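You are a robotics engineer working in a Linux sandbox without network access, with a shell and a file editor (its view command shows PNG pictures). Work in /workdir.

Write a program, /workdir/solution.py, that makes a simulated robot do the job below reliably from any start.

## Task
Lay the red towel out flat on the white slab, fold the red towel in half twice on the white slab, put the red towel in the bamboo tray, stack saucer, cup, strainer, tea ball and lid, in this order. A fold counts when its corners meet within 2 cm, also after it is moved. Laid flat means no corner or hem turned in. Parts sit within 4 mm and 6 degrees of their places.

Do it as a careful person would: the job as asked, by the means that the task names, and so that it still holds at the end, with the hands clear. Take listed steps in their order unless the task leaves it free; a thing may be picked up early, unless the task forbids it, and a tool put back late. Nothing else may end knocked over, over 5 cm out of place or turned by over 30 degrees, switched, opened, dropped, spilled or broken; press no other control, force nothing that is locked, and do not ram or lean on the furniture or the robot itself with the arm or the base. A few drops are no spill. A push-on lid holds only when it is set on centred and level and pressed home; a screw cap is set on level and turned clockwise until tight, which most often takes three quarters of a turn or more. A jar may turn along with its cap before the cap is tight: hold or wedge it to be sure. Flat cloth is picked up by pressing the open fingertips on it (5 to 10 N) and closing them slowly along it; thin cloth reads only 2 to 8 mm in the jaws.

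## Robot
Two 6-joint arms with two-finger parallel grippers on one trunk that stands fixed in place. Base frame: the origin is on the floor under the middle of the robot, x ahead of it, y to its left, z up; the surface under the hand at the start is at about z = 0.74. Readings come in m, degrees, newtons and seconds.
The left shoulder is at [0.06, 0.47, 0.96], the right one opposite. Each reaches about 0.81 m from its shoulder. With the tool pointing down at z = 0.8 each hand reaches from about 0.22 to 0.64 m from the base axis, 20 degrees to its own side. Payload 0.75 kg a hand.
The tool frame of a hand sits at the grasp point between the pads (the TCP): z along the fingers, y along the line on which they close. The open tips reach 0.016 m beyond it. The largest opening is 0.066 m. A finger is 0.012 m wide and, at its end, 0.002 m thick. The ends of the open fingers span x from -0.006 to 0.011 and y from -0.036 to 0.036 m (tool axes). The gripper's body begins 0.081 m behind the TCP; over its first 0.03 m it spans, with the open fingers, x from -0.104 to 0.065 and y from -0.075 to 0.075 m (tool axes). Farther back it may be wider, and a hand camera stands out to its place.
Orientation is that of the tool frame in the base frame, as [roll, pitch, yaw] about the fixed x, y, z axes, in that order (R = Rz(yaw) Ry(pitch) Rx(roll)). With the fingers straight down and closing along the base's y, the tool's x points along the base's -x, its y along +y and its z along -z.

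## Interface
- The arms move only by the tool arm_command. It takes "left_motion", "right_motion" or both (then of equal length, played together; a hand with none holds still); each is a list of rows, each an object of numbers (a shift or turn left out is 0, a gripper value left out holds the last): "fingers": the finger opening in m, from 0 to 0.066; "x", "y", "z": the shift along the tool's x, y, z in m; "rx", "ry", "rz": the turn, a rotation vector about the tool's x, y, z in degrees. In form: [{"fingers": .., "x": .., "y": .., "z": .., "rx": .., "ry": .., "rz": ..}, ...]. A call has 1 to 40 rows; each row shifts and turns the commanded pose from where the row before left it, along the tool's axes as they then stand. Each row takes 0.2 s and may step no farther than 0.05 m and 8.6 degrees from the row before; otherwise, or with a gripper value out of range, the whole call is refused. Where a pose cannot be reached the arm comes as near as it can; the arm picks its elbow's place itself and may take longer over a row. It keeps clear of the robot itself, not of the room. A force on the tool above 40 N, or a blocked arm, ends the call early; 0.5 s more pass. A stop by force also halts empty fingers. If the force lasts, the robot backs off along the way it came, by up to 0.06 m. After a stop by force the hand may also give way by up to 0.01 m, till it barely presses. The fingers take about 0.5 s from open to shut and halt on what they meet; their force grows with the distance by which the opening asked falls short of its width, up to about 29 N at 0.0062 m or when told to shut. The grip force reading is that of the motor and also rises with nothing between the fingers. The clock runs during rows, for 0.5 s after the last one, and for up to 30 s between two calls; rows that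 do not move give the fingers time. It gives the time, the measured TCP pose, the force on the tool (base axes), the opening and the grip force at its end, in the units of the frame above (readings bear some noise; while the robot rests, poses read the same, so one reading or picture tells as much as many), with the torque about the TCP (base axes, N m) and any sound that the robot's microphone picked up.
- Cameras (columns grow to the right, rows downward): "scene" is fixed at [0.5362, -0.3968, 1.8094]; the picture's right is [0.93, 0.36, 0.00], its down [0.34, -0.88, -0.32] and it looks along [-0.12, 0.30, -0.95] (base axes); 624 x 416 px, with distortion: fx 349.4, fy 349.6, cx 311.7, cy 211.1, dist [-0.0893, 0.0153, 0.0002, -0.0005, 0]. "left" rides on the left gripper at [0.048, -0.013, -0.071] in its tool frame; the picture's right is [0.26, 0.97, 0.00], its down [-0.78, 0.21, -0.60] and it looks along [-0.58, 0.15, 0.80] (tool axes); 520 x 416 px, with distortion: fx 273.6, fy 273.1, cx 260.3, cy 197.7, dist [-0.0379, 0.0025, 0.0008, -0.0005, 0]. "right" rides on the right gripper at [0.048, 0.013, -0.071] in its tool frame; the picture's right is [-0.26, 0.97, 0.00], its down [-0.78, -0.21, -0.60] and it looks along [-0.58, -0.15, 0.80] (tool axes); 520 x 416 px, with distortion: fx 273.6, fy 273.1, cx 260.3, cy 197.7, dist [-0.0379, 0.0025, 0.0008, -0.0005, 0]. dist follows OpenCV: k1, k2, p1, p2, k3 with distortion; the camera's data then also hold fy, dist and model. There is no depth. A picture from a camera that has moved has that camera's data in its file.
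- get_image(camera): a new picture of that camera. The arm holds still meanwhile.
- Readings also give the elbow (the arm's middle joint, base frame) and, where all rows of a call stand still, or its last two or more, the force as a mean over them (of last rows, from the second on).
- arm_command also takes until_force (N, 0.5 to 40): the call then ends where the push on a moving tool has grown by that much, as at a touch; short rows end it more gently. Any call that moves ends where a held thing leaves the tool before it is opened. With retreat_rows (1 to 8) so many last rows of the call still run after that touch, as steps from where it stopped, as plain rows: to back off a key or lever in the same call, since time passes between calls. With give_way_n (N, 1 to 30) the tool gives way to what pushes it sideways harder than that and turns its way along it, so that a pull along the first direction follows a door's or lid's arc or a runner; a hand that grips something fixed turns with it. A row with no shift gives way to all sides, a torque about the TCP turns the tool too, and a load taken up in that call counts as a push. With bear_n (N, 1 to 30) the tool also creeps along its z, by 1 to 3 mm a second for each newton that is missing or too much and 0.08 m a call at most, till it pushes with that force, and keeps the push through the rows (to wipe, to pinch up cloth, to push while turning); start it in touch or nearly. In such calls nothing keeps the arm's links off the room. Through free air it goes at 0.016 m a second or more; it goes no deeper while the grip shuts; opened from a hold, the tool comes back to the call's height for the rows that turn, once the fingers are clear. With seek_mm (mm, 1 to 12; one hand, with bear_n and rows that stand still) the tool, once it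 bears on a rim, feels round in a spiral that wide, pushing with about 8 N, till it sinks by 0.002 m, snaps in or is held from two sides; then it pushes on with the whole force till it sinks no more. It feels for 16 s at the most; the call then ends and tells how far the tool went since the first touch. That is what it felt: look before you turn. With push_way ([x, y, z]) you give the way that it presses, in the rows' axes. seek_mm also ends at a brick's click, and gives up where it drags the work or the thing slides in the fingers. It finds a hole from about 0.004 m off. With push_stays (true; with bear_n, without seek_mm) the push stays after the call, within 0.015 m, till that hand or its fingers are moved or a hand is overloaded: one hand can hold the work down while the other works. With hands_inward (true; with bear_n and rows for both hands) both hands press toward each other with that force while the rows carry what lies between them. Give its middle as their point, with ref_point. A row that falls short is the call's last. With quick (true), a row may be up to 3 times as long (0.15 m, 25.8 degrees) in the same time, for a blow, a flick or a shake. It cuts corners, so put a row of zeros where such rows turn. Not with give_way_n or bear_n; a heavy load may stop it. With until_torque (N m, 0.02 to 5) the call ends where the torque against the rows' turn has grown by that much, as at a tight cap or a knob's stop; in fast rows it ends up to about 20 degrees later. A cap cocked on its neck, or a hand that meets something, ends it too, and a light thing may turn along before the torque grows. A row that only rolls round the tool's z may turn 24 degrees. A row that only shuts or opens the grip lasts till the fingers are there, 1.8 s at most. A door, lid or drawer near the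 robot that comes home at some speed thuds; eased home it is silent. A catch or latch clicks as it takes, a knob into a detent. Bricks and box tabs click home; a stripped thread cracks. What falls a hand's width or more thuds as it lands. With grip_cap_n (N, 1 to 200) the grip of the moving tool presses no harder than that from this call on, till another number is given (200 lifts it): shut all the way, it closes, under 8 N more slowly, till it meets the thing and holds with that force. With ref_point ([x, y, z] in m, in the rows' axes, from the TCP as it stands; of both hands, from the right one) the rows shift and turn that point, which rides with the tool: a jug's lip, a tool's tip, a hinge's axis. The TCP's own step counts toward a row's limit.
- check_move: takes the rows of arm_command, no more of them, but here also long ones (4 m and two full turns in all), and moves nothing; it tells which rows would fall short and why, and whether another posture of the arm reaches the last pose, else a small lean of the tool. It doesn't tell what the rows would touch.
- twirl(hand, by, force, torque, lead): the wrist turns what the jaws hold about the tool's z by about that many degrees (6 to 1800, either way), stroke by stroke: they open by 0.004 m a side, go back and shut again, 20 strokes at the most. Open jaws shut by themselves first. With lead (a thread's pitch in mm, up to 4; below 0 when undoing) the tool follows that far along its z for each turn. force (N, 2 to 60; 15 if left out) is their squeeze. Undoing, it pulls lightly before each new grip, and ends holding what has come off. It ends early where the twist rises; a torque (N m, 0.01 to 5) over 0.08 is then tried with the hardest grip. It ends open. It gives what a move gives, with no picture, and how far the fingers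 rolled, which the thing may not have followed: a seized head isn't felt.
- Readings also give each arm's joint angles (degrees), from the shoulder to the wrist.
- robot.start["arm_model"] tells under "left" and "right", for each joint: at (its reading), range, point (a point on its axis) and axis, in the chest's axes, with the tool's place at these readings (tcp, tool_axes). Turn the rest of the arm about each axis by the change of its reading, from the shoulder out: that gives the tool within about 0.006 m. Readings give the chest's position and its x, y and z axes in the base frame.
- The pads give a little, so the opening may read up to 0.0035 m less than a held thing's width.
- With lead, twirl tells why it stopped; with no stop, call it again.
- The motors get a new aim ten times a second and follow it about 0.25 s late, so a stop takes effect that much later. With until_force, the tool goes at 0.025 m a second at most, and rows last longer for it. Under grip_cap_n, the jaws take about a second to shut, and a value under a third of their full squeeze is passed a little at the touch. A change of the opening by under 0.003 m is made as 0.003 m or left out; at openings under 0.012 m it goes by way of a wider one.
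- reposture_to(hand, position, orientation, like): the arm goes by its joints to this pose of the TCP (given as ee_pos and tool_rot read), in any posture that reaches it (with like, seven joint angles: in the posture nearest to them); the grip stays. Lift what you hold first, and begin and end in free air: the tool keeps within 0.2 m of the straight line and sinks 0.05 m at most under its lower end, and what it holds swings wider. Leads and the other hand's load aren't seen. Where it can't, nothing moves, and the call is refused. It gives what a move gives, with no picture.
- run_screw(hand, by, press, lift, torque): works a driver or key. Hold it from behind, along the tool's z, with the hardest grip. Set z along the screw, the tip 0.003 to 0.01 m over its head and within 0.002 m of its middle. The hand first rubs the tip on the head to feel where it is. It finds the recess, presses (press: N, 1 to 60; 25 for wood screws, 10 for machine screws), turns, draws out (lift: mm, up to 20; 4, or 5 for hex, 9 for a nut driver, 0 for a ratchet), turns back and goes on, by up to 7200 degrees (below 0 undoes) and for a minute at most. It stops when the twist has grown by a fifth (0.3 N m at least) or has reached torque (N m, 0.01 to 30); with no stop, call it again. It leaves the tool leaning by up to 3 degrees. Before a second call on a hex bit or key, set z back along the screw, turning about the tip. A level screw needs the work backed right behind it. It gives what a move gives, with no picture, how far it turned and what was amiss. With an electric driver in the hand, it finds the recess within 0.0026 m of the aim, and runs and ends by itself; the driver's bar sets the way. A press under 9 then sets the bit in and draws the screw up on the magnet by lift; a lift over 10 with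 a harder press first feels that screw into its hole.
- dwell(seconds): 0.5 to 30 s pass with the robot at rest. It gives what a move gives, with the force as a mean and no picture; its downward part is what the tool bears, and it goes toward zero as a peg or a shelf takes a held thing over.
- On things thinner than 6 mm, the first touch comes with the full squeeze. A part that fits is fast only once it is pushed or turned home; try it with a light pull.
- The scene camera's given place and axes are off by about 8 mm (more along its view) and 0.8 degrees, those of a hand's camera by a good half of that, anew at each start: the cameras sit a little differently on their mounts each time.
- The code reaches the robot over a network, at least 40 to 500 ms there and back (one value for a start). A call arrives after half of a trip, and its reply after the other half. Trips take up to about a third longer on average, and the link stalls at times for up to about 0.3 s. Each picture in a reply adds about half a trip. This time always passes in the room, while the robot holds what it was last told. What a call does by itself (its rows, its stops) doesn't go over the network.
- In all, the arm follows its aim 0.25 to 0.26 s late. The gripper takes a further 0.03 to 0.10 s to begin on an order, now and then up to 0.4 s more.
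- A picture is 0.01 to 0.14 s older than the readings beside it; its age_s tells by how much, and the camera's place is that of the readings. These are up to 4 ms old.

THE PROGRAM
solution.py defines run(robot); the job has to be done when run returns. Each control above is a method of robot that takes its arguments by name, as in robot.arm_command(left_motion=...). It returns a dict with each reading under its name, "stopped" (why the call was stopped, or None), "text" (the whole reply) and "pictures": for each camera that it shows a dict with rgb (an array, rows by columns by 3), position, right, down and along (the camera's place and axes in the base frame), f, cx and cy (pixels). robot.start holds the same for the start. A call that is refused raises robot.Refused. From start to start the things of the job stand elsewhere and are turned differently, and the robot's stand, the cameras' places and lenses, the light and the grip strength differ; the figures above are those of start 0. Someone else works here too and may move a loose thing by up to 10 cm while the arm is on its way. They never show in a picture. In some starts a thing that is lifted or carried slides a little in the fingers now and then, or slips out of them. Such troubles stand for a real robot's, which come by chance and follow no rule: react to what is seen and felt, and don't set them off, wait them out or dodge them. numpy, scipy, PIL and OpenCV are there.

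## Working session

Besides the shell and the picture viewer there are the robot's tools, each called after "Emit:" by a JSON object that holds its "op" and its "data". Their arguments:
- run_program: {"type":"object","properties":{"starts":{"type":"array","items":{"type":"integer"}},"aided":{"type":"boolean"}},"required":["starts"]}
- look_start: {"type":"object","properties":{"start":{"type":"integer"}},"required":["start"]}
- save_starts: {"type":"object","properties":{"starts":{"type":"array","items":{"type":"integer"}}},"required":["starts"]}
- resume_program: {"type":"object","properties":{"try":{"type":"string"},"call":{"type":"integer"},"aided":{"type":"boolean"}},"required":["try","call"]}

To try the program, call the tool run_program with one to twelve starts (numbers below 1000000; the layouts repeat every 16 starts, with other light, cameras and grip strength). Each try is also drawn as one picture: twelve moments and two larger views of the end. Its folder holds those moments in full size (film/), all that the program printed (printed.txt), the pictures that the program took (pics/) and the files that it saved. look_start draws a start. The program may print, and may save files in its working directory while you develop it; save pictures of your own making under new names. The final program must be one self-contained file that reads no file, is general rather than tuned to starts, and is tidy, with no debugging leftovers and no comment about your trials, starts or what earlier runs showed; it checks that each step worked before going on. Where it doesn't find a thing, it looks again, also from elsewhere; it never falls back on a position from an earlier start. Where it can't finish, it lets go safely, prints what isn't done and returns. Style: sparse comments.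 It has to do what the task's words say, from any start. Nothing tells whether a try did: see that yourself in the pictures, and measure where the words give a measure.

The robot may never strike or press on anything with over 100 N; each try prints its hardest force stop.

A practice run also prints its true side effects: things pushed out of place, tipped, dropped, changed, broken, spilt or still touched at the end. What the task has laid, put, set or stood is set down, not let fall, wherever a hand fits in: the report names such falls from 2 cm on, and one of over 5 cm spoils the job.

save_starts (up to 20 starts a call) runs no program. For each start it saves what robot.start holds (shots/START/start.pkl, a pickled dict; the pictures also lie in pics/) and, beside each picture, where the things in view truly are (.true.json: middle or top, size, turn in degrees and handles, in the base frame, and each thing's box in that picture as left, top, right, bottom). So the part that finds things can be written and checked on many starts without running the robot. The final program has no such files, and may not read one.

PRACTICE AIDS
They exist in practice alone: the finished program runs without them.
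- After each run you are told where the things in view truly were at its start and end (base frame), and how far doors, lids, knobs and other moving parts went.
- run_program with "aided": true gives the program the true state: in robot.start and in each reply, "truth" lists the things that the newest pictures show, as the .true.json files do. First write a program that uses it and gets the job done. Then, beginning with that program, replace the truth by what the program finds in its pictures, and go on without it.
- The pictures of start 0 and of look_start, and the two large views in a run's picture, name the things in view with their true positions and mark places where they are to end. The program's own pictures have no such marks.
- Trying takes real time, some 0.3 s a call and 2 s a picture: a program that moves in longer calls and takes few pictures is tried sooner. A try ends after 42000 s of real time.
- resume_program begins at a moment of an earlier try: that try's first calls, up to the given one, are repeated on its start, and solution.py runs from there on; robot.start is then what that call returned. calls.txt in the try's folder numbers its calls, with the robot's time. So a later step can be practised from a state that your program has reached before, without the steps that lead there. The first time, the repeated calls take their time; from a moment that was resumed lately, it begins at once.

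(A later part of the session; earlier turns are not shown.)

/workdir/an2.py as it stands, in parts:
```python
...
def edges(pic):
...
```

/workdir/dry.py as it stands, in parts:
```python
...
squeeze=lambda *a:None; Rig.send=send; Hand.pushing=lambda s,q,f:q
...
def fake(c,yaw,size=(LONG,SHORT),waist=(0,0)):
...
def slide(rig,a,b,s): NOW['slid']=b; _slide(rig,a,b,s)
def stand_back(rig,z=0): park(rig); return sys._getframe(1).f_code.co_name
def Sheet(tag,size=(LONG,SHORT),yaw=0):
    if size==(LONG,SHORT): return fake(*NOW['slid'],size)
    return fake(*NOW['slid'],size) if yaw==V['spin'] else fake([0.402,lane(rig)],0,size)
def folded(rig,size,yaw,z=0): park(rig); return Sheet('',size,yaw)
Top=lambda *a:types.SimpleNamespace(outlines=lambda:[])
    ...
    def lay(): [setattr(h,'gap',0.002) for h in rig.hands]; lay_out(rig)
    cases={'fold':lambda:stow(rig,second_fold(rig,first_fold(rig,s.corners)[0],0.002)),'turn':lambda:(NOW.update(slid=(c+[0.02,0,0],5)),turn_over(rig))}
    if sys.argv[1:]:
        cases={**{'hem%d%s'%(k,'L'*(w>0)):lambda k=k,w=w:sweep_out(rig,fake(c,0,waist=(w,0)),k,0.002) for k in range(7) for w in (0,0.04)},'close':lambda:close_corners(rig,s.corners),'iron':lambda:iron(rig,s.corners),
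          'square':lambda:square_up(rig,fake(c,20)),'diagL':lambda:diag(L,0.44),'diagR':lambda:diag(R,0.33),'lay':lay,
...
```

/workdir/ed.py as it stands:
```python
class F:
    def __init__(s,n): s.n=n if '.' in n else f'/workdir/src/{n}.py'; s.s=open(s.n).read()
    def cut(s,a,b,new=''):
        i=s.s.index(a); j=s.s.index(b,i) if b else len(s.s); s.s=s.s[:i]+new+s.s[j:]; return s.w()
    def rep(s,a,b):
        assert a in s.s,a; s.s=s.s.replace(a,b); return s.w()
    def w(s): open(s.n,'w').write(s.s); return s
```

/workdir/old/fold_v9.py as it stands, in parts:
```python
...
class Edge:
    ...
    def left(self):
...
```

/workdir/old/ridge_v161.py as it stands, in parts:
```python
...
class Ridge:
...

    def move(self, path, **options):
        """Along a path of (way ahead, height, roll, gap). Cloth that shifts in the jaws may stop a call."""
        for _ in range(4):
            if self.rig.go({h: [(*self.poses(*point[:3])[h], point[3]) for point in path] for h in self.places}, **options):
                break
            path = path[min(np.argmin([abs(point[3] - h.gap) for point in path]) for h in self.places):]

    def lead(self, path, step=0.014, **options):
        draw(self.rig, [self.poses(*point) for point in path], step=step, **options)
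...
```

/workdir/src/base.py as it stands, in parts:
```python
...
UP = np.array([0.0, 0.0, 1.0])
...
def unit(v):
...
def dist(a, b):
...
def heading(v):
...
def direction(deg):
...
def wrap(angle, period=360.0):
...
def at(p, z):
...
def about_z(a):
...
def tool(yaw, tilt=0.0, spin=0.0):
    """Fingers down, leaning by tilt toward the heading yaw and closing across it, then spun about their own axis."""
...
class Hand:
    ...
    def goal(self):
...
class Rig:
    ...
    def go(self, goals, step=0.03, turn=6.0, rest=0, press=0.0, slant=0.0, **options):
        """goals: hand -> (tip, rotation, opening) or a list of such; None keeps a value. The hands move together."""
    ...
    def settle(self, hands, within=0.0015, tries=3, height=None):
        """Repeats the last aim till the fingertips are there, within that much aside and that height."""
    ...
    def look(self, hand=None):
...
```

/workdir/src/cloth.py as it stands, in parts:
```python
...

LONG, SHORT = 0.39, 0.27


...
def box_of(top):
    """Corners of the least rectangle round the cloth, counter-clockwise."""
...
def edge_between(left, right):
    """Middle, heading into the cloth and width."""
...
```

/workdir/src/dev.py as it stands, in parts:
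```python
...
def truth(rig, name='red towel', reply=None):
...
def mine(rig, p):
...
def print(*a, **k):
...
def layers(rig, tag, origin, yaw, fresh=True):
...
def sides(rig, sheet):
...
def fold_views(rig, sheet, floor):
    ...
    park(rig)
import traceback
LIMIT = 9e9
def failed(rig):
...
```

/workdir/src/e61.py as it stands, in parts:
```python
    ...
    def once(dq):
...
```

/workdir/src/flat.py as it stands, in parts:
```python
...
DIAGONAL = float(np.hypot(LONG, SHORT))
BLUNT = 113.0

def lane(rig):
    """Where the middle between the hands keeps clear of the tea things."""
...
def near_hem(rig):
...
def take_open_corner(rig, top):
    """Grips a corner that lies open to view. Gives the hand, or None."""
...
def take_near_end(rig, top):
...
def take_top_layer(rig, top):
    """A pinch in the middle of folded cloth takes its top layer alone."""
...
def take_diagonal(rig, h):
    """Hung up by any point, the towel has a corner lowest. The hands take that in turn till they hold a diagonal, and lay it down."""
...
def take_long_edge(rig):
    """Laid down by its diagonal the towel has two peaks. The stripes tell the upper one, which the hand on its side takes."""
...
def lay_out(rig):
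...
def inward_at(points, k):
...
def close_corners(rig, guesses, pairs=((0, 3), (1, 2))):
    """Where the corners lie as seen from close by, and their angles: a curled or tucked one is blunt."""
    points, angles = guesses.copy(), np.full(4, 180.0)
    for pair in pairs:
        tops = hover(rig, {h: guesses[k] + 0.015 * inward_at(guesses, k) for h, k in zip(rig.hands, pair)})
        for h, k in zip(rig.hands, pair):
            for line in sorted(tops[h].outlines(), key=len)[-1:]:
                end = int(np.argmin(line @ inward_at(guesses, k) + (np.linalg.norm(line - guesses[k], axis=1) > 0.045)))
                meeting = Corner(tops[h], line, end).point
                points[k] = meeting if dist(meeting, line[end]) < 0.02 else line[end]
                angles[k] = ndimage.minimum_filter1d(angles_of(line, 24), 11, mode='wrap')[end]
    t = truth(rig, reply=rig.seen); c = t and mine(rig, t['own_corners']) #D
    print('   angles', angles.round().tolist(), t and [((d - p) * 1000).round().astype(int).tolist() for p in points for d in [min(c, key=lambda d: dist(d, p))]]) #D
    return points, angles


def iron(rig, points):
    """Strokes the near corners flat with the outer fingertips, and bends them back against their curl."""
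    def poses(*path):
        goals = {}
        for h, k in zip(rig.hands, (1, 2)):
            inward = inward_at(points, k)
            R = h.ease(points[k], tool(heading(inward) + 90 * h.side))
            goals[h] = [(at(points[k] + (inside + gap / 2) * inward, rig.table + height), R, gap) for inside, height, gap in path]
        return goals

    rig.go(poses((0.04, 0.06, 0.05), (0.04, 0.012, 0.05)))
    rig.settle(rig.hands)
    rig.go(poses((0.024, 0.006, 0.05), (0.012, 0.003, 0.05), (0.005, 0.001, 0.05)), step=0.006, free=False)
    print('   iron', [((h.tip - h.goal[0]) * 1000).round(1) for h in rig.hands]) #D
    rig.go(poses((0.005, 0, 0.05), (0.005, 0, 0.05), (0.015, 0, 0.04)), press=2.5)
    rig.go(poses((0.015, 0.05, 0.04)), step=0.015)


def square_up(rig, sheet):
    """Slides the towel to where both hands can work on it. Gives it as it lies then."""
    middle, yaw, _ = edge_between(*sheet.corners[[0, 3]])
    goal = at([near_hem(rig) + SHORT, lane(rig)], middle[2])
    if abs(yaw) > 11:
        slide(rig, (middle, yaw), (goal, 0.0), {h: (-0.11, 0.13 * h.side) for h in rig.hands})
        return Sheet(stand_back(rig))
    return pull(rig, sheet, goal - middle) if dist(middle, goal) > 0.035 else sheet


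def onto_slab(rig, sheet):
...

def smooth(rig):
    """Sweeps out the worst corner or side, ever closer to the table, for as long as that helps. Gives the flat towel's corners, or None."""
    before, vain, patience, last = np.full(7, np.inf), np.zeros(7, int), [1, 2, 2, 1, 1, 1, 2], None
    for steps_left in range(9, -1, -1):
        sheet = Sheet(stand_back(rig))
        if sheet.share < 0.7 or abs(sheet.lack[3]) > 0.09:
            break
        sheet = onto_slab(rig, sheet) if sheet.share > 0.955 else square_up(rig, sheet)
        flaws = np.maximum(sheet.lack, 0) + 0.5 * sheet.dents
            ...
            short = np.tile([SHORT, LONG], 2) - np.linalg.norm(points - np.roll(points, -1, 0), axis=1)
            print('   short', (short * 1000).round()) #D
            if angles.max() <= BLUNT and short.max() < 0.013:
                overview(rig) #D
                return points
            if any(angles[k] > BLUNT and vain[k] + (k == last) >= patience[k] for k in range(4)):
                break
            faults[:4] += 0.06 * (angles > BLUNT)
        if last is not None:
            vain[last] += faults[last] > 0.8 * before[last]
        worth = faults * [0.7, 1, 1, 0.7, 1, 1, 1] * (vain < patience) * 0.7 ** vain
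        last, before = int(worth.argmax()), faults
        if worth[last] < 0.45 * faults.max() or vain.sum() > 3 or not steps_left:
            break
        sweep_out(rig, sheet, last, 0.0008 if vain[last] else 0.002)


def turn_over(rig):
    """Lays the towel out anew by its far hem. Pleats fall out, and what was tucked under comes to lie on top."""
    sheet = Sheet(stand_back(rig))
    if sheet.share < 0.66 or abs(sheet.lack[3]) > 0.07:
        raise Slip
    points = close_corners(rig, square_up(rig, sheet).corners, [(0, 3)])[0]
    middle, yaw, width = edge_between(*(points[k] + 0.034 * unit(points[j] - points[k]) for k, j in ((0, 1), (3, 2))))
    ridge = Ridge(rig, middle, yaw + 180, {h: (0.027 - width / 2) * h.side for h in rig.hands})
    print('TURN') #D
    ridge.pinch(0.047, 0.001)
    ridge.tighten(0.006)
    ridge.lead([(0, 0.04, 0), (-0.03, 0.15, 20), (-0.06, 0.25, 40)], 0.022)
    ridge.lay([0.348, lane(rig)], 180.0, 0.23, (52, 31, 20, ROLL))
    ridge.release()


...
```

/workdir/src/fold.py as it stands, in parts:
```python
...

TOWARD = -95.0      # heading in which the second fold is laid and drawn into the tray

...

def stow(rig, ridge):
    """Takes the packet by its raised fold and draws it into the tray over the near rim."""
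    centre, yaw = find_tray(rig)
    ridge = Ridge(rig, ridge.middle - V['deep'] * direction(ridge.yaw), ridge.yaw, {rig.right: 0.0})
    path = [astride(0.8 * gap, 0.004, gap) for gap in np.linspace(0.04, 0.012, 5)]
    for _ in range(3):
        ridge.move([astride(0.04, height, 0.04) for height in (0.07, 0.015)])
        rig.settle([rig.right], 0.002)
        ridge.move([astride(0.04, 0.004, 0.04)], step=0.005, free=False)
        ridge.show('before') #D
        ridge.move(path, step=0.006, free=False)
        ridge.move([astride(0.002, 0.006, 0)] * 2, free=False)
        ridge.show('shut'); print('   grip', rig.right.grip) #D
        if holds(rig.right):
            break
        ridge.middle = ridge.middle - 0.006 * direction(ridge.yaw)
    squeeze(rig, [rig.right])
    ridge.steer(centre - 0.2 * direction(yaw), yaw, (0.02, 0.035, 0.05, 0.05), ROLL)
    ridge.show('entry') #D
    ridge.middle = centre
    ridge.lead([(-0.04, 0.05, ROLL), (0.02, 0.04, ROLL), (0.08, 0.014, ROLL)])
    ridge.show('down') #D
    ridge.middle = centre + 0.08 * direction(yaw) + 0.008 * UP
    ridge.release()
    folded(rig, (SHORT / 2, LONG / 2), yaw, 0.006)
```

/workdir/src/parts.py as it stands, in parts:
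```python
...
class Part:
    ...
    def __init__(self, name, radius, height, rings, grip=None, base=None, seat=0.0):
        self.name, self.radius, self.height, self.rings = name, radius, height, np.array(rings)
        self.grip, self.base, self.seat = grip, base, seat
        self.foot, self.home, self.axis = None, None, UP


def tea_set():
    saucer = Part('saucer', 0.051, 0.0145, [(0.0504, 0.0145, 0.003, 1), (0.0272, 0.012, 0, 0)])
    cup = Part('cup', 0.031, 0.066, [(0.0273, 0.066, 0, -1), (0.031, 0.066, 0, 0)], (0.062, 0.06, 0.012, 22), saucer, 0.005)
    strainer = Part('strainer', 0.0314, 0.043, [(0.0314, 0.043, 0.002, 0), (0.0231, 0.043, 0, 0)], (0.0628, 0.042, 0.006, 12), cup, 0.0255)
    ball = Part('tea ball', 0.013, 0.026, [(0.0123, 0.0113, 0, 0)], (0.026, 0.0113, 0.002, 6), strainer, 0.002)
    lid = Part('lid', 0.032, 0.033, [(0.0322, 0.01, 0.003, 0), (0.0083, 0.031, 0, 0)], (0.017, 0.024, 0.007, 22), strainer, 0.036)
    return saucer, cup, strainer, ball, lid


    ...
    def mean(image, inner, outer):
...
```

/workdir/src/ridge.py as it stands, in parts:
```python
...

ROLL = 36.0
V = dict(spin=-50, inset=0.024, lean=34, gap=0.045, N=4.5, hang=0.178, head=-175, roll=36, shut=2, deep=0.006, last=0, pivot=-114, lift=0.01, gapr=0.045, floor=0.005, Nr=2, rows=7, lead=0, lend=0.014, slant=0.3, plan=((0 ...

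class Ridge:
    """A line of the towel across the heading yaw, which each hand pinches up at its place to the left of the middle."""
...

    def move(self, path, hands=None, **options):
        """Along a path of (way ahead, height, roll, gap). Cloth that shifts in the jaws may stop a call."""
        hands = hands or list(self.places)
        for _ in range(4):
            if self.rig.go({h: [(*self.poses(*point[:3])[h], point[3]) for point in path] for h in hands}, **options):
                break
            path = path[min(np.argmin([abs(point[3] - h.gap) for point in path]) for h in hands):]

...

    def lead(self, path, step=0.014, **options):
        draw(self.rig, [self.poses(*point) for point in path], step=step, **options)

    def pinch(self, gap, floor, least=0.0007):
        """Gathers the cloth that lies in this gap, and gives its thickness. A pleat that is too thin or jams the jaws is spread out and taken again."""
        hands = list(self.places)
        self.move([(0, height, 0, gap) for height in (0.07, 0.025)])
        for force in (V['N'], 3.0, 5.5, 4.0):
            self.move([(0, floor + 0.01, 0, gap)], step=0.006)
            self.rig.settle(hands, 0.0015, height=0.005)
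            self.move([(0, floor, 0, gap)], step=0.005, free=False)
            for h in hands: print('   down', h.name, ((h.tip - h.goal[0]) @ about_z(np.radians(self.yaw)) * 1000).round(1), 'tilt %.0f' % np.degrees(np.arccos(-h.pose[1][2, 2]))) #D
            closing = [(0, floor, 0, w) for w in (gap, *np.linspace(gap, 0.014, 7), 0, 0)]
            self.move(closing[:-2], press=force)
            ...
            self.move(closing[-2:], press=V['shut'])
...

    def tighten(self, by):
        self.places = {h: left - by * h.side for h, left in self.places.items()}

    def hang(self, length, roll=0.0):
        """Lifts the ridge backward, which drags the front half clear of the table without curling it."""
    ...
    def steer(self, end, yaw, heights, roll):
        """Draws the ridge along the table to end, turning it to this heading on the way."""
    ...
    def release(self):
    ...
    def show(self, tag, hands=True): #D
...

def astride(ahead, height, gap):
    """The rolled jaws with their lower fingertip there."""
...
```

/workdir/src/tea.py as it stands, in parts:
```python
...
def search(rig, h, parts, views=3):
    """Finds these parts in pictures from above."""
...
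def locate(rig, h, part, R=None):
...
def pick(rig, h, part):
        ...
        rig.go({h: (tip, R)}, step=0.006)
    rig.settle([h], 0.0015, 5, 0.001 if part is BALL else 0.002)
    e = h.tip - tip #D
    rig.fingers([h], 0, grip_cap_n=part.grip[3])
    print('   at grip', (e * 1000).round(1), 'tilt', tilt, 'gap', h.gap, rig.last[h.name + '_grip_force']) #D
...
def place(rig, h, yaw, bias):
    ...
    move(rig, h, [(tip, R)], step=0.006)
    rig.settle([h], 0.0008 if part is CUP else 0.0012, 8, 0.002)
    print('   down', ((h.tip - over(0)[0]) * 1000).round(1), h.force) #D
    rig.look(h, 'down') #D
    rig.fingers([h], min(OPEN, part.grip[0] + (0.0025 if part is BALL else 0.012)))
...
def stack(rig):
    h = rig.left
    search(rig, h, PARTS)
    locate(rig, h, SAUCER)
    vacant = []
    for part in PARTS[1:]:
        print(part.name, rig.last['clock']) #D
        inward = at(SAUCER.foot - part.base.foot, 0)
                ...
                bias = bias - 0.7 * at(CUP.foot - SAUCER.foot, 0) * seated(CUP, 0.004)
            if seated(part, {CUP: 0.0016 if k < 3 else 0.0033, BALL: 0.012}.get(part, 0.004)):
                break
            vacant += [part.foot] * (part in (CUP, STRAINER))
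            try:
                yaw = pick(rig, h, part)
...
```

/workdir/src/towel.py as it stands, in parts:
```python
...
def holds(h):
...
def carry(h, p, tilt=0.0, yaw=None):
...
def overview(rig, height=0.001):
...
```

```bash
cd /workdir && cp src/flat.py old/flat_v161.py && python3 - <<'E'
from ed import F
f=F('ridge')
f.cut("    def move(self, path, hands=None","    def lead(",'''    def move(self, path, **options):
        """Along a path of (way ahead, height, roll, gap). Cloth that shifts in the jaws may stop a call."""
        for _ in range(4):
            if self.rig.go({h: [(*self.poses(*point[:3])[h], point[3]) for point in path] for h in self.places}, **options):
                break
            path = path[min(np.argmin([abs(point[3] - h.gap) for point in path]) for h in self.places):]

''')
f.cut("    def pinch(self","    def tighten",'''    def pinch(self, gap, floor, drift=False):
        """Gathers the cloth that lies in this gap, and gives its thickness."""
        hands = list(self.places)
        self.move([(0, height, 0, gap) for height in (0.07, 0.025)])
        self.move([(0, floor + 0.01, 0, gap)], step=0.006)
        self.rig.settle(hands, 0.0015, height=0.005)
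        self.move([(0, floor, 0, gap)], step=0.005, free=False)
        for h in hands: print('   down', h.name, ((h.tip - h.goal[0]) @ about_z(np.radians(self.yaw)) * 1000).round(1), 'tilt %.0f' % np.degrees(np.arccos(-h.pose[1][2, 2]))) #D
        if drift:
            gap = self.drift(gap, floor)
        self.move([(0, floor, 0, w) for w in (gap, *np.arange(gap, 0.016, -0.0053), 0.014)], press=PRESS)
        for h in hands * drift: self.rig.look(h, 'half shut') #D
        self.move([(0, floor, 0, 0)] * 2, press=2)
        print('   shut', [(h.gap, h.grip) for h in hands]) #D
        squeeze(self.rig, hands)
        self.show('pinched', []); print('   grip', [h.grip for h in hands]) #D

    def drift(self, gap, floor):
        """Begins to close the jaws while the cloth slides sideways: the table then can't hold a lower layer back. Gives the gap left."""
        goals, start, aside = {h: [] for h in self.places}, self.middle, direction(self.yaw - 90)
        for way, closed in ((0, 0), (0.004, 0), (0.01, 0.003), (0.016, 0.006), (0.022, 0.01), (0.027, 0.015), (0.03, 0.02)):
            self.middle = start + way * aside
            for h, pose in self.poses(0, floor).items():
                goals[h].append((*pose, gap - closed))
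        self.rig.go(goals, press=PRESS, slant=0.2 * aside)
        return max(h.gap for h in self.places)

    def spread(self, gap, floor):
        """Undoes a pinch."""
        self.move([(0, floor, 0, w) for w in np.linspace(0.014, gap, 7)], press=PRESS)
        self.move([(0, height, 0, gap) for height in (0.025, 0.07)], step=0.012)

    def take(self, floor=0.001):
        """Pinches up a single layer and draws it taut."""
        for _ in range(3):
            self.pinch(0.047, floor)
            if all(0.0007 < h.gap < 0.0052 for h in self.places):
                return self.tighten(0.006)
            self.spread(0.047, floor)
        raise Slip

''')
f.rep('''and gives its thickness."""
        hands''','''but not so much that it jams the jaws."""
        hands''').rep(", but not so much that it jams the jaws.",".")
f.cut("ROLL = 36.0","\n\n\nclass",'''ROLL = 36.0
PRESS = 4.5''')
f=F('fold')
f.cut("def folded","def stow",'''def folded(rig, size, yaw, spare=0.0, floor=0.0):
    """The towel as it lies, if it has this size all along its sides."""
    sheet = Sheet(stand_back(rig, floor + 0.005), size, yaw)
    good = np.abs(sheet.excess - 0.005).max() < 0.0075 + spare + rig.leeway
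    print('CHECK', good, (sheet.excess * 1000).round().astype(int).tolist()); t = layers(rig, 'FOLD', sheet.middle, sheet.yaw, False) #D
    if size[0] < 0.2: fold_views(rig, sheet, floor) #D
    if not good:
        raise Slip
    return sheet


def first_fold(rig, corners):
    """Pinches the towel up at the middles of its short edges and lays it down toward the robot. Gives the strip and the pleat's thickness."""
    ridge = across(rig, corners[:2].mean(0), corners[2:].mean(0))
    layers(rig, 'flat', ridge.middle, ridge.yaw) #D
    ridge.take()
    pleat = min(rig.left.gap, rig.right.gap, 0.0024)
    ridge.hang(0.125, 30)
    ridge.lay([0.355, ridge.middle[1]], 180.0, 0.12, (45, 30, 25, ROLL))
    ridge.release()
    return folded(rig, STRIP, 0.0), pleat


def second_fold(rig, strip, pleat):
    """Turns the strip till both hands can pinch it up across its middle, and lays it down with the fold left standing."""
    centre = at([near_hem(rig) + 0.165, -0.097], rig.table)
    for _ in range(3):
        if abs(strip.yaw - ASLANT) > 4 or dist(strip.middle, centre) > 0.02:
            strip = turn_strip(rig, strip, centre, ASLANT)
    layers(rig, 'spun', strip.middle, strip.yaw - 90, False) #D
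    ridge = Ridge(rig, strip.middle, strip.yaw - 90, {h: (0.024 - SHORT / 4) * h.side for h in rig.hands}, 34)
    ridge.pinch(0.045, 0.005, drift=True)
    if rig.right.gap < 1.3 * pleat or max(rig.left.gap, rig.right.gap) > 0.006 or not holds(rig.left):
        ridge.spread(0.045, 0.005)
        raise Slip
    ridge.tighten(0.003)
    ridge.tools = {h: tool(90 * h.side, 36) for h in rig.hands}
    ridge.lead([(0, 0.035, 0)])
    ridge.show('raised', [rig.right]) #D
    ridge.hang(0.178, 28)
    ridge.lay([0.33, min(-0.01, rig.border - 0.19)], -175.0, 0.188, (50, 31, 18, 0))
    ridge.show('laid', []) #D
    ridge.steer(at([0.405, -0.125], rig.table), -114.0, [0.007] * 4, 0)
    ridge.show('steered', []) #D
    ridge.move([(gap / 2, 0.007, 0, gap) for gap in (0.012, 0.03, 0.05)] + [(0.025, 0.08, 0, 0.05)], step=0.012, free=False)
    ridge.show('freed', [rig.right]) #D
    folded(rig, PACKET, ridge.yaw, 0.006)
    return ridge


''')
f.rep("V['deep'] * ","0.006 * ").rep("folded(rig, (SHORT / 2, LONG / 2), yaw, 0.006)","folded(rig, PACKET, yaw, 0.001, 0.006)")
f.rep("TOWARD = -95.0      # heading in which the second fold is laid and drawn into the tray","ASLANT = -50.0      # heading of the strip for the second fold\nTOWARD = -95.0      # heading in which the packet is drawn into the tray")
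F('cloth').rep("LONG, SHORT = 0.39, 0.27","LONG, SHORT = 0.39, 0.27\nSTRIP, PACKET = (LONG, SHORT / 2), (SHORT / 2, LONG / 2)")
F('ridge').rep('''def astride(''','''def across(rig, left, right):
    """The ridge between these points of the short edges."""
    middle, yaw, width = edge_between(left, right)
    return Ridge(rig, middle, yaw + 180, {h: (0.027 - width / 2) * h.side for h in rig.hands})


def astride(''')
f=F('towel')
f.s+='''

def turn_strip(rig, strip, centre, yaw):
    slide(rig, (strip.middle, strip.yaw), (centre, yaw), {h: (0, 0.13 * h.side) for h in rig.hands})
    return Sheet(stand_back(rig, 0.004), STRIP, yaw)
'''; f.w()
f=F('flat')
f.rep("BLUNT = 113.0","BLUNT = np.array([113.0, 120, 120, 113])")
f.rep('''def iron(rig, points):
    """Strokes the near corners flat''','''def iron(rig, points, pair):
    """Strokes two corners flat''').rep("for h, k in zip(rig.hands, (1, 2)):\n            inward","for h, k in zip(rig.hands, pair):\n            inward")
f.rep('''def square_up(''','''def unskew(rig, points, skew):
    """Draws the towel out along its shorter diagonal, which is 2 * skew short of the one from the far left corner."""
    ends = dict(zip(rig.hands, (1, 3) if skew > 0 else (0, 2)))

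    def poses(out, height):
        spots = {h: points[k] + 0.032 * inward_at(points, k) + out * unit(points[k] - points[k - 2]) for h, k in ends.items()}
        return {h: (*carry(h, at(p, rig.table + height)), 0.012) for h, p in spots.items()}

    for height, step in ((0.06, 0.03), (0.012, 0.03), (0, 0.005)):
        rig.go(poses(0, height), step=step, free=height > 0)
    rig.go(poses(0, 0), rest=1, press=3)
    before = dist(rig.left.tip, rig.right.tip)
    for out in abs(skew) / 2 + np.arange(0.001, 0.012, 0.0012):
        rig.go(poses(out, 0), step=0.002, rest=1, press=3)
        if dist(rig.left.tip, rig.right.tip) - before > abs(skew) + 0.002:
            break
    print('   drawn %.1f of %.1f' % ((dist(rig.left.tip, rig.right.tip) - before) * 1000, out * 2000)); rig.look(None, 'drawn'); skew_now(rig, 'held', None) #D
    rig.go({h: (h.tip + 0.06 * UP,) for h in rig.hands}, step=0.015)


def square_up(''')
f.cut('''def smooth(rig)''','''        if last is not None:''','''def lies_open(points, angles):
    short = np.tile([SHORT, LONG], 2) - np.linalg.norm(points - np.roll(points, -1, 0), axis=1)
    print('   short', (short * 1000).round()) #D
    return np.all(angles <= BLUNT) and short.max() < 0.013


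def touch_up(rig, sheet):
    """Irons the corners of a towel that lies nearly flat, and draws it square. Gives the corners and their angles."""
    points, angles = close_corners(rig, sheet.corners)
    if np.all(angles <= BLUNT + [0, 18, 18, 0]):
        iron(rig, points, (1, 2))
        points, angles = close_corners(rig, points, ((1, 2), (0, 3)))
    if lies_open(points, angles):
        iron(rig, points, (0, 3))
        for pulls_left in (2, 1, 0):
            points, angles = close_corners(rig, points)
            skew = (dist(points[0], points[2]) - dist(points[1], points[3])) / 2
            skew_now(rig, 'shear', skew) #D
            if abs(skew) < 0.0035 or not pulls_left:
                break
            unskew(rig, points, skew)
    return points, angles


def smooth(rig):
    """Sweeps out the worst corner or side, ever closer to the table, for as long as that helps. Gives the flat towel's corners, or None."""
    before, vain, patience, last = np.full(7, np.inf), np.zeros(7, int), [1, 2, 2, 1, 1, 1, 2], None
    for steps_left in range(9, -1, -1):
        sheet = Sheet(stand_back(rig))
        if sheet.share < (0.58 if last is None else 0.68) or abs(sheet.lack[3]) > 0.1:
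            break
        sheet = onto_slab(rig, sheet) if sheet.share > 0.955 else square_up(rig, sheet)
        flaws = np.maximum(sheet.lack, 0) + 0.5 * sheet.dents
        faults = np.r_[flaws + np.roll(flaws, 1) + 0.001 * np.maximum(sheet.angles - 105, 0), [2 * sheet.waist[1]] * 2, 8 * (SHORT - 0.006 - sheet.depth)]
        if sheet.share > 0.955 and sheet.lack.max() < 0.025 and sheet.dents.max() < 0.022 and max(sheet.waist) < 0.013:
            points, angles = touch_up(rig, sheet)
            if lies_open(points, angles):
                overview(rig) #D
                return points
            if any(angles[k] > BLUNT[k] and vain[k] + (k == last) >= patience[k] for k in range(4)):
                break
            faults[:4] += 0.06 * (angles > BLUNT)
''')
f.cut('def turn_over',None,'''def turn_over(rig, sheet, floor=0.001):
    """Lays the towel out anew by its far hem. Folds and pleats fall out, and what was tucked under comes to lie on top."""
    points = close_corners(rig, sheet.corners, [(0, 3)])[0]
    ridge = across(rig, *(points[k] + 0.034 * unit(points[j] - points[k]) for k, j in ((0, 1), (3, 2))))
    print('TURN') #D
    ridge.take(floor)
    ridge.lead([(0, 0.04, 0), (-0.03, 0.15, 20), (-0.06, 0.25, 40)], 0.022)
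    ridge.lay([0.348, lane(rig)], 180.0, 0.23, (52, 31, 20, ROLL))
    ridge.release()


def strip_in(top):
    """The towel, if it lies folded once."""
    box = box_of(top)
    side = max(box[1] - box[0], box[2] - box[1], key=np.linalg.norm)
    strip = Sheet(top, STRIP, wrap(heading(side) + 115, 180) - 25)
    return strip if 0.85 < strip.share < 1.2 and np.abs(strip.lack).max() < 0.045 else None


def flatten(rig, folded):
    top = stand_back(rig)
    strip = folded and strip_in(top)
    if strip:
        if abs(strip.yaw) > 15:
            strip = turn_strip(rig, strip, at([near_hem(rig) + 0.15, lane(rig)], rig.table), 0.0)
        turn_over(rig, strip, 0.004)
    elif Sheet(top).share < 0.9 or not folded:
        take_diagonal(rig, take_top_layer(rig, top) if folded else take_open_corner(rig, top) or take_near_end(rig, top))
        take_long_edge(rig)
        lay_out(rig)
    for turns_left in range(3, -1, -1):
        corners = smooth(rig)
        if corners is not None:
            return corners
        sheet = Sheet(stand_back(rig))
        if sheet.share < 0.66 or abs(sheet.lack[3]) > 0.07 or not turns_left:
            raise Slip
        turn_over(rig, square_up(rig, sheet))
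''')
F('dev').rep("import traceback\n","""def skew_now(rig, tag, skew):
    t = truth(rig, reply=rig.seen); T = ''
    if t:
        c = mine(rig, t['own_corners']); c = [c[np.argmax(c @ direction(a))] for a in (45, 135, 225, 315)]
        T = '(%.0f)' % (500 * (dist(c[0], c[2]) - dist(c[1], c[3])))
    print('  ', tag, ('%.0f' % (skew * 1000) if skew else '') + T)
import traceback
""")
f=F('tea')
f.rep('''    rig.settle([h], 0.0015, 5, 0.001 if part is BALL else 0.002)
''','''    rig.settle([h], 0.0015, 5, 0.001 if part is BALL else 0.002)
    rig.settle([h], 0.0022, 8, 0.0016 if part is BALL else 0.0025)
''')
f.rep('''    rig.settle([h], 0.0008 if part is CUP else 0.0012, 8, 0.002)
''','''    rig.settle([h], 0.0008 if part is CUP else 0.0012, 8, 0.002)
    rig.settle([h], 0.002, 6, 0.003)
''')
f.rep('''    search(rig, h, PARTS)
    locate(rig, h, SAUCER)
    vacant = []
    for part in PARTS[1:]:
''','''    if not CUP.placed:
        search(rig, h, PARTS)
        locate(rig, h, SAUCER)
    vacant = []
    for part in [p for p in PARTS[1:] if not p.placed]:
''')
f.rep('''.get(part, 0.004)):
                break
''','''.get(part, 0.004)):
                part.placed = True
                break
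''')
f=F('parts')
f.rep("self.foot, self.home, self.axis = None, None, UP","self.foot, self.home, self.axis, self.placed = None, None, UP, False")
f.rep("(0.026, 0.0113, 0.002, 6)","(0.026, 0.0113, 0.004, 6)")
f=F('/workdir/dry.py')
f.rep("yaw==V['spin'] else","'slid' in NOW and yaw==NOW['slid'][1] else").rep("def folded(rig,size,yaw,z=0)","def folded(rig,size,yaw,*z)").rep("turn_over(rig))}","turn_over(rig,s)),'unfold':lambda:turn_over(rig,turn_strip(rig,fake([near_hem(rig)+0.145,-0.074],-50,STRIP),at([near_hem(rig) + 0.15, lane(rig)], rig.table), 0.0),0.004),'ironfar':lambda:iron(rig,fake(c+[0.02,0,0],8).corners,(0,3)),'skew':lambda:(close_corners(rig,s.corners),unskew(rig,s.corners,0.006),close_corners(rig,s.corners),unskew(rig,s.corners,-0.006))}").rep("iron(rig,s.corners),","iron(rig,s.corners,(1,2)),")
E
python3 dry.py
```

```text
== 0.448 -0.02 0.24
firs 18 firs 18 seco 25 seco 16 turn 27 turn 21 turn 27 turn 21   turn release/move if self.rig.go({h: [(*self.poses(*point[:3])              apart 110 joint 13.3 stand 10 low 42 tilt 36
  unfold release/move if self.rig.go({h: [(*self.poses(*point[:3])            apart 110 joint 13.3 stand 10 low 42 tilt 36
== 0.448 0.03 0.145
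firs 19 firs 21 seco 24 seco 16 turn 29 turn 23 turn 13 turn 9 turn 24   turn release/move if self.rig.go({h: [(*self.poses(*point[:3])              apart 117 joint 11.9 stand 9 low 42 tilt 36
  unfold release/move if self.rig.go({h: [(*self.poses(*point[:3])            apart 110 joint 11.9 stand 10 low 42 tilt 36
== 0.448 0.08 0.2
firs 17 firs 17 seco 25 seco 16 turn 24 turn 20 turn 24 turn 20   turn release/move if self.rig.go({h: [(*self.poses(*point[:3])              apart 110 joint 14.5 stand 10 low 42 tilt 36
  unfold release/move if self.rig.go({h: [(*self.poses(*point[:3])            apart 110 joint 14.5 stand 10 low 42 tilt 36
== 0.498 -0.07 0.23
firs 19 firs 23 seco 24 seco 16 turn 27 turn 21 turn 13 turn 10 turn 25   turn release/move if self.rig.go({h: [(*self.poses(*point[:3])              apart 156 joint 4.2 stand 10 low 35 tilt 40
  unfold release/move if self.rig.go({h: [(*self.poses(*point[:3])            apart 110 joint 11.4 stand 10 low 42 tilt 36
== 0.498 0.08 0.24
firs 17 firs 17 seco 25 seco 16 turn 24 turn 20 turn 24 turn 20   turn release/move if self.rig.go({h: [(*self.poses(*point[:3])              apart 110 joint 14.5 stand 10 low 42 tilt 36
  unfold release/move if self.rig.go({h: [(*self.poses(*point[:3])            apart 110 joint 14.5 stand 10 low 42 tilt 36
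```

```bash
cd /workdir && cat mk.sh && wc -l src/{base,cam,calib,cloth,dev,towel,ridge,flat,tray,fold,parts,tea,main,e62}.py && cat src/e62.py src/main.py && cat dog.txt
```

```text
#!/bin/bash
cd /workdir; f=""; for n in "$@"; do f="$f src/$n.py"; done; cat $f > solution.py; python3 -m py_compile solution.py && date
   302 src/base.py
   118 src/cam.py
   119 src/calib.py
   163 src/cloth.py
   172 src/dev.py
   152 src/towel.py
   121 src/ridge.py
   392 src/flat.py
    74 src/tray.py
    83 src/fold.py
   181 src/parts.py
   309 src/tea.py
    57 src/main.py
    11 src/e62.py
  2254 total

LIMIT = 800
_run = run
def run(robot):
    global RIG
    dog = threading.Timer(float(open('/workdir/dog.txt').read()), lambda: (save(start=robot.start, start0=rig.start0, state=keep(rig)), os._exit(3))); dog.daemon = True; dog.start()
    rig = RIG = Rig(robot); rig.start0 = robot.start
    try:
        _run(robot); rig.look(None, 'end')
        if robot.start.get('truth'): tea_report(rig)
    finally: save(start=robot.start, start0=rig.start0, state=keep(rig))


# ---------------------------------------------------------------- the job

def put_towel_away(rig):
    """Lays the towel flat, folds and stows it, and starts over whenever a step has not come out well."""
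    was_flat = False
    for attempt in range(16):
        if rig.last['clock'] > LIMIT: break #D
        folded_before, was_flat, rig.leeway = was_flat, False, 0.0003 * attempt
        try:
            slide_tray(rig, aside(rig), 0.025)
            corners = flatten(rig, folded_before)
            t = truth(rig, reply=rig.seen); print('FLAT', t and t['lies_open'], t and t['top_z'], rig.last['clock']) #D
            was_flat = True
            return stow(rig, second_fold(rig, *first_fold(rig, corners)))
        except (Slip, Trouble):
            failed(rig) #D
            put_down(rig)
    raise Trouble('it did not come out neatly folded')


def return_tray(rig):
    if rig.tray_home:
        slide_tray(rig, rig.tray_home, 0.012)
        layers(rig, 'RESULT', *rig.tray_home, False) #D
    park(rig, [rig.right])


def let_go_safely(rig):
    try:
        if rig.left.load:
            set_down(rig, rig.left, rig.left.load[0].home)
        put_down(rig)
    except (Slip, Trouble):
        rig.left.load = None
        rig.fingers(rig.hands, OPEN)


def run(robot):
    rig = Rig(robot)
    rig = RIG #D
    steps = [(survey, 4, 'finding the slab, and with it the whole job'), (put_towel_away, 1, 'folding the towel into the tray'),
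             (return_tray, 3, 'putting the tray back'), (stack, 3, 'stacking the tea things'), (park, 1, 'clearing the hands')]
    for step, tries, what in steps:
        for _ in range(tries):
            try:
                step(rig)
                break
            except (Slip, Trouble) as trouble:
                failed(rig) #D
                reason = str(trouble) or 'something slipped'
                let_go_safely(rig)
        else:
            print(f'Not done: {what} ({reason}).')
            if step is survey:
                return
5400
```

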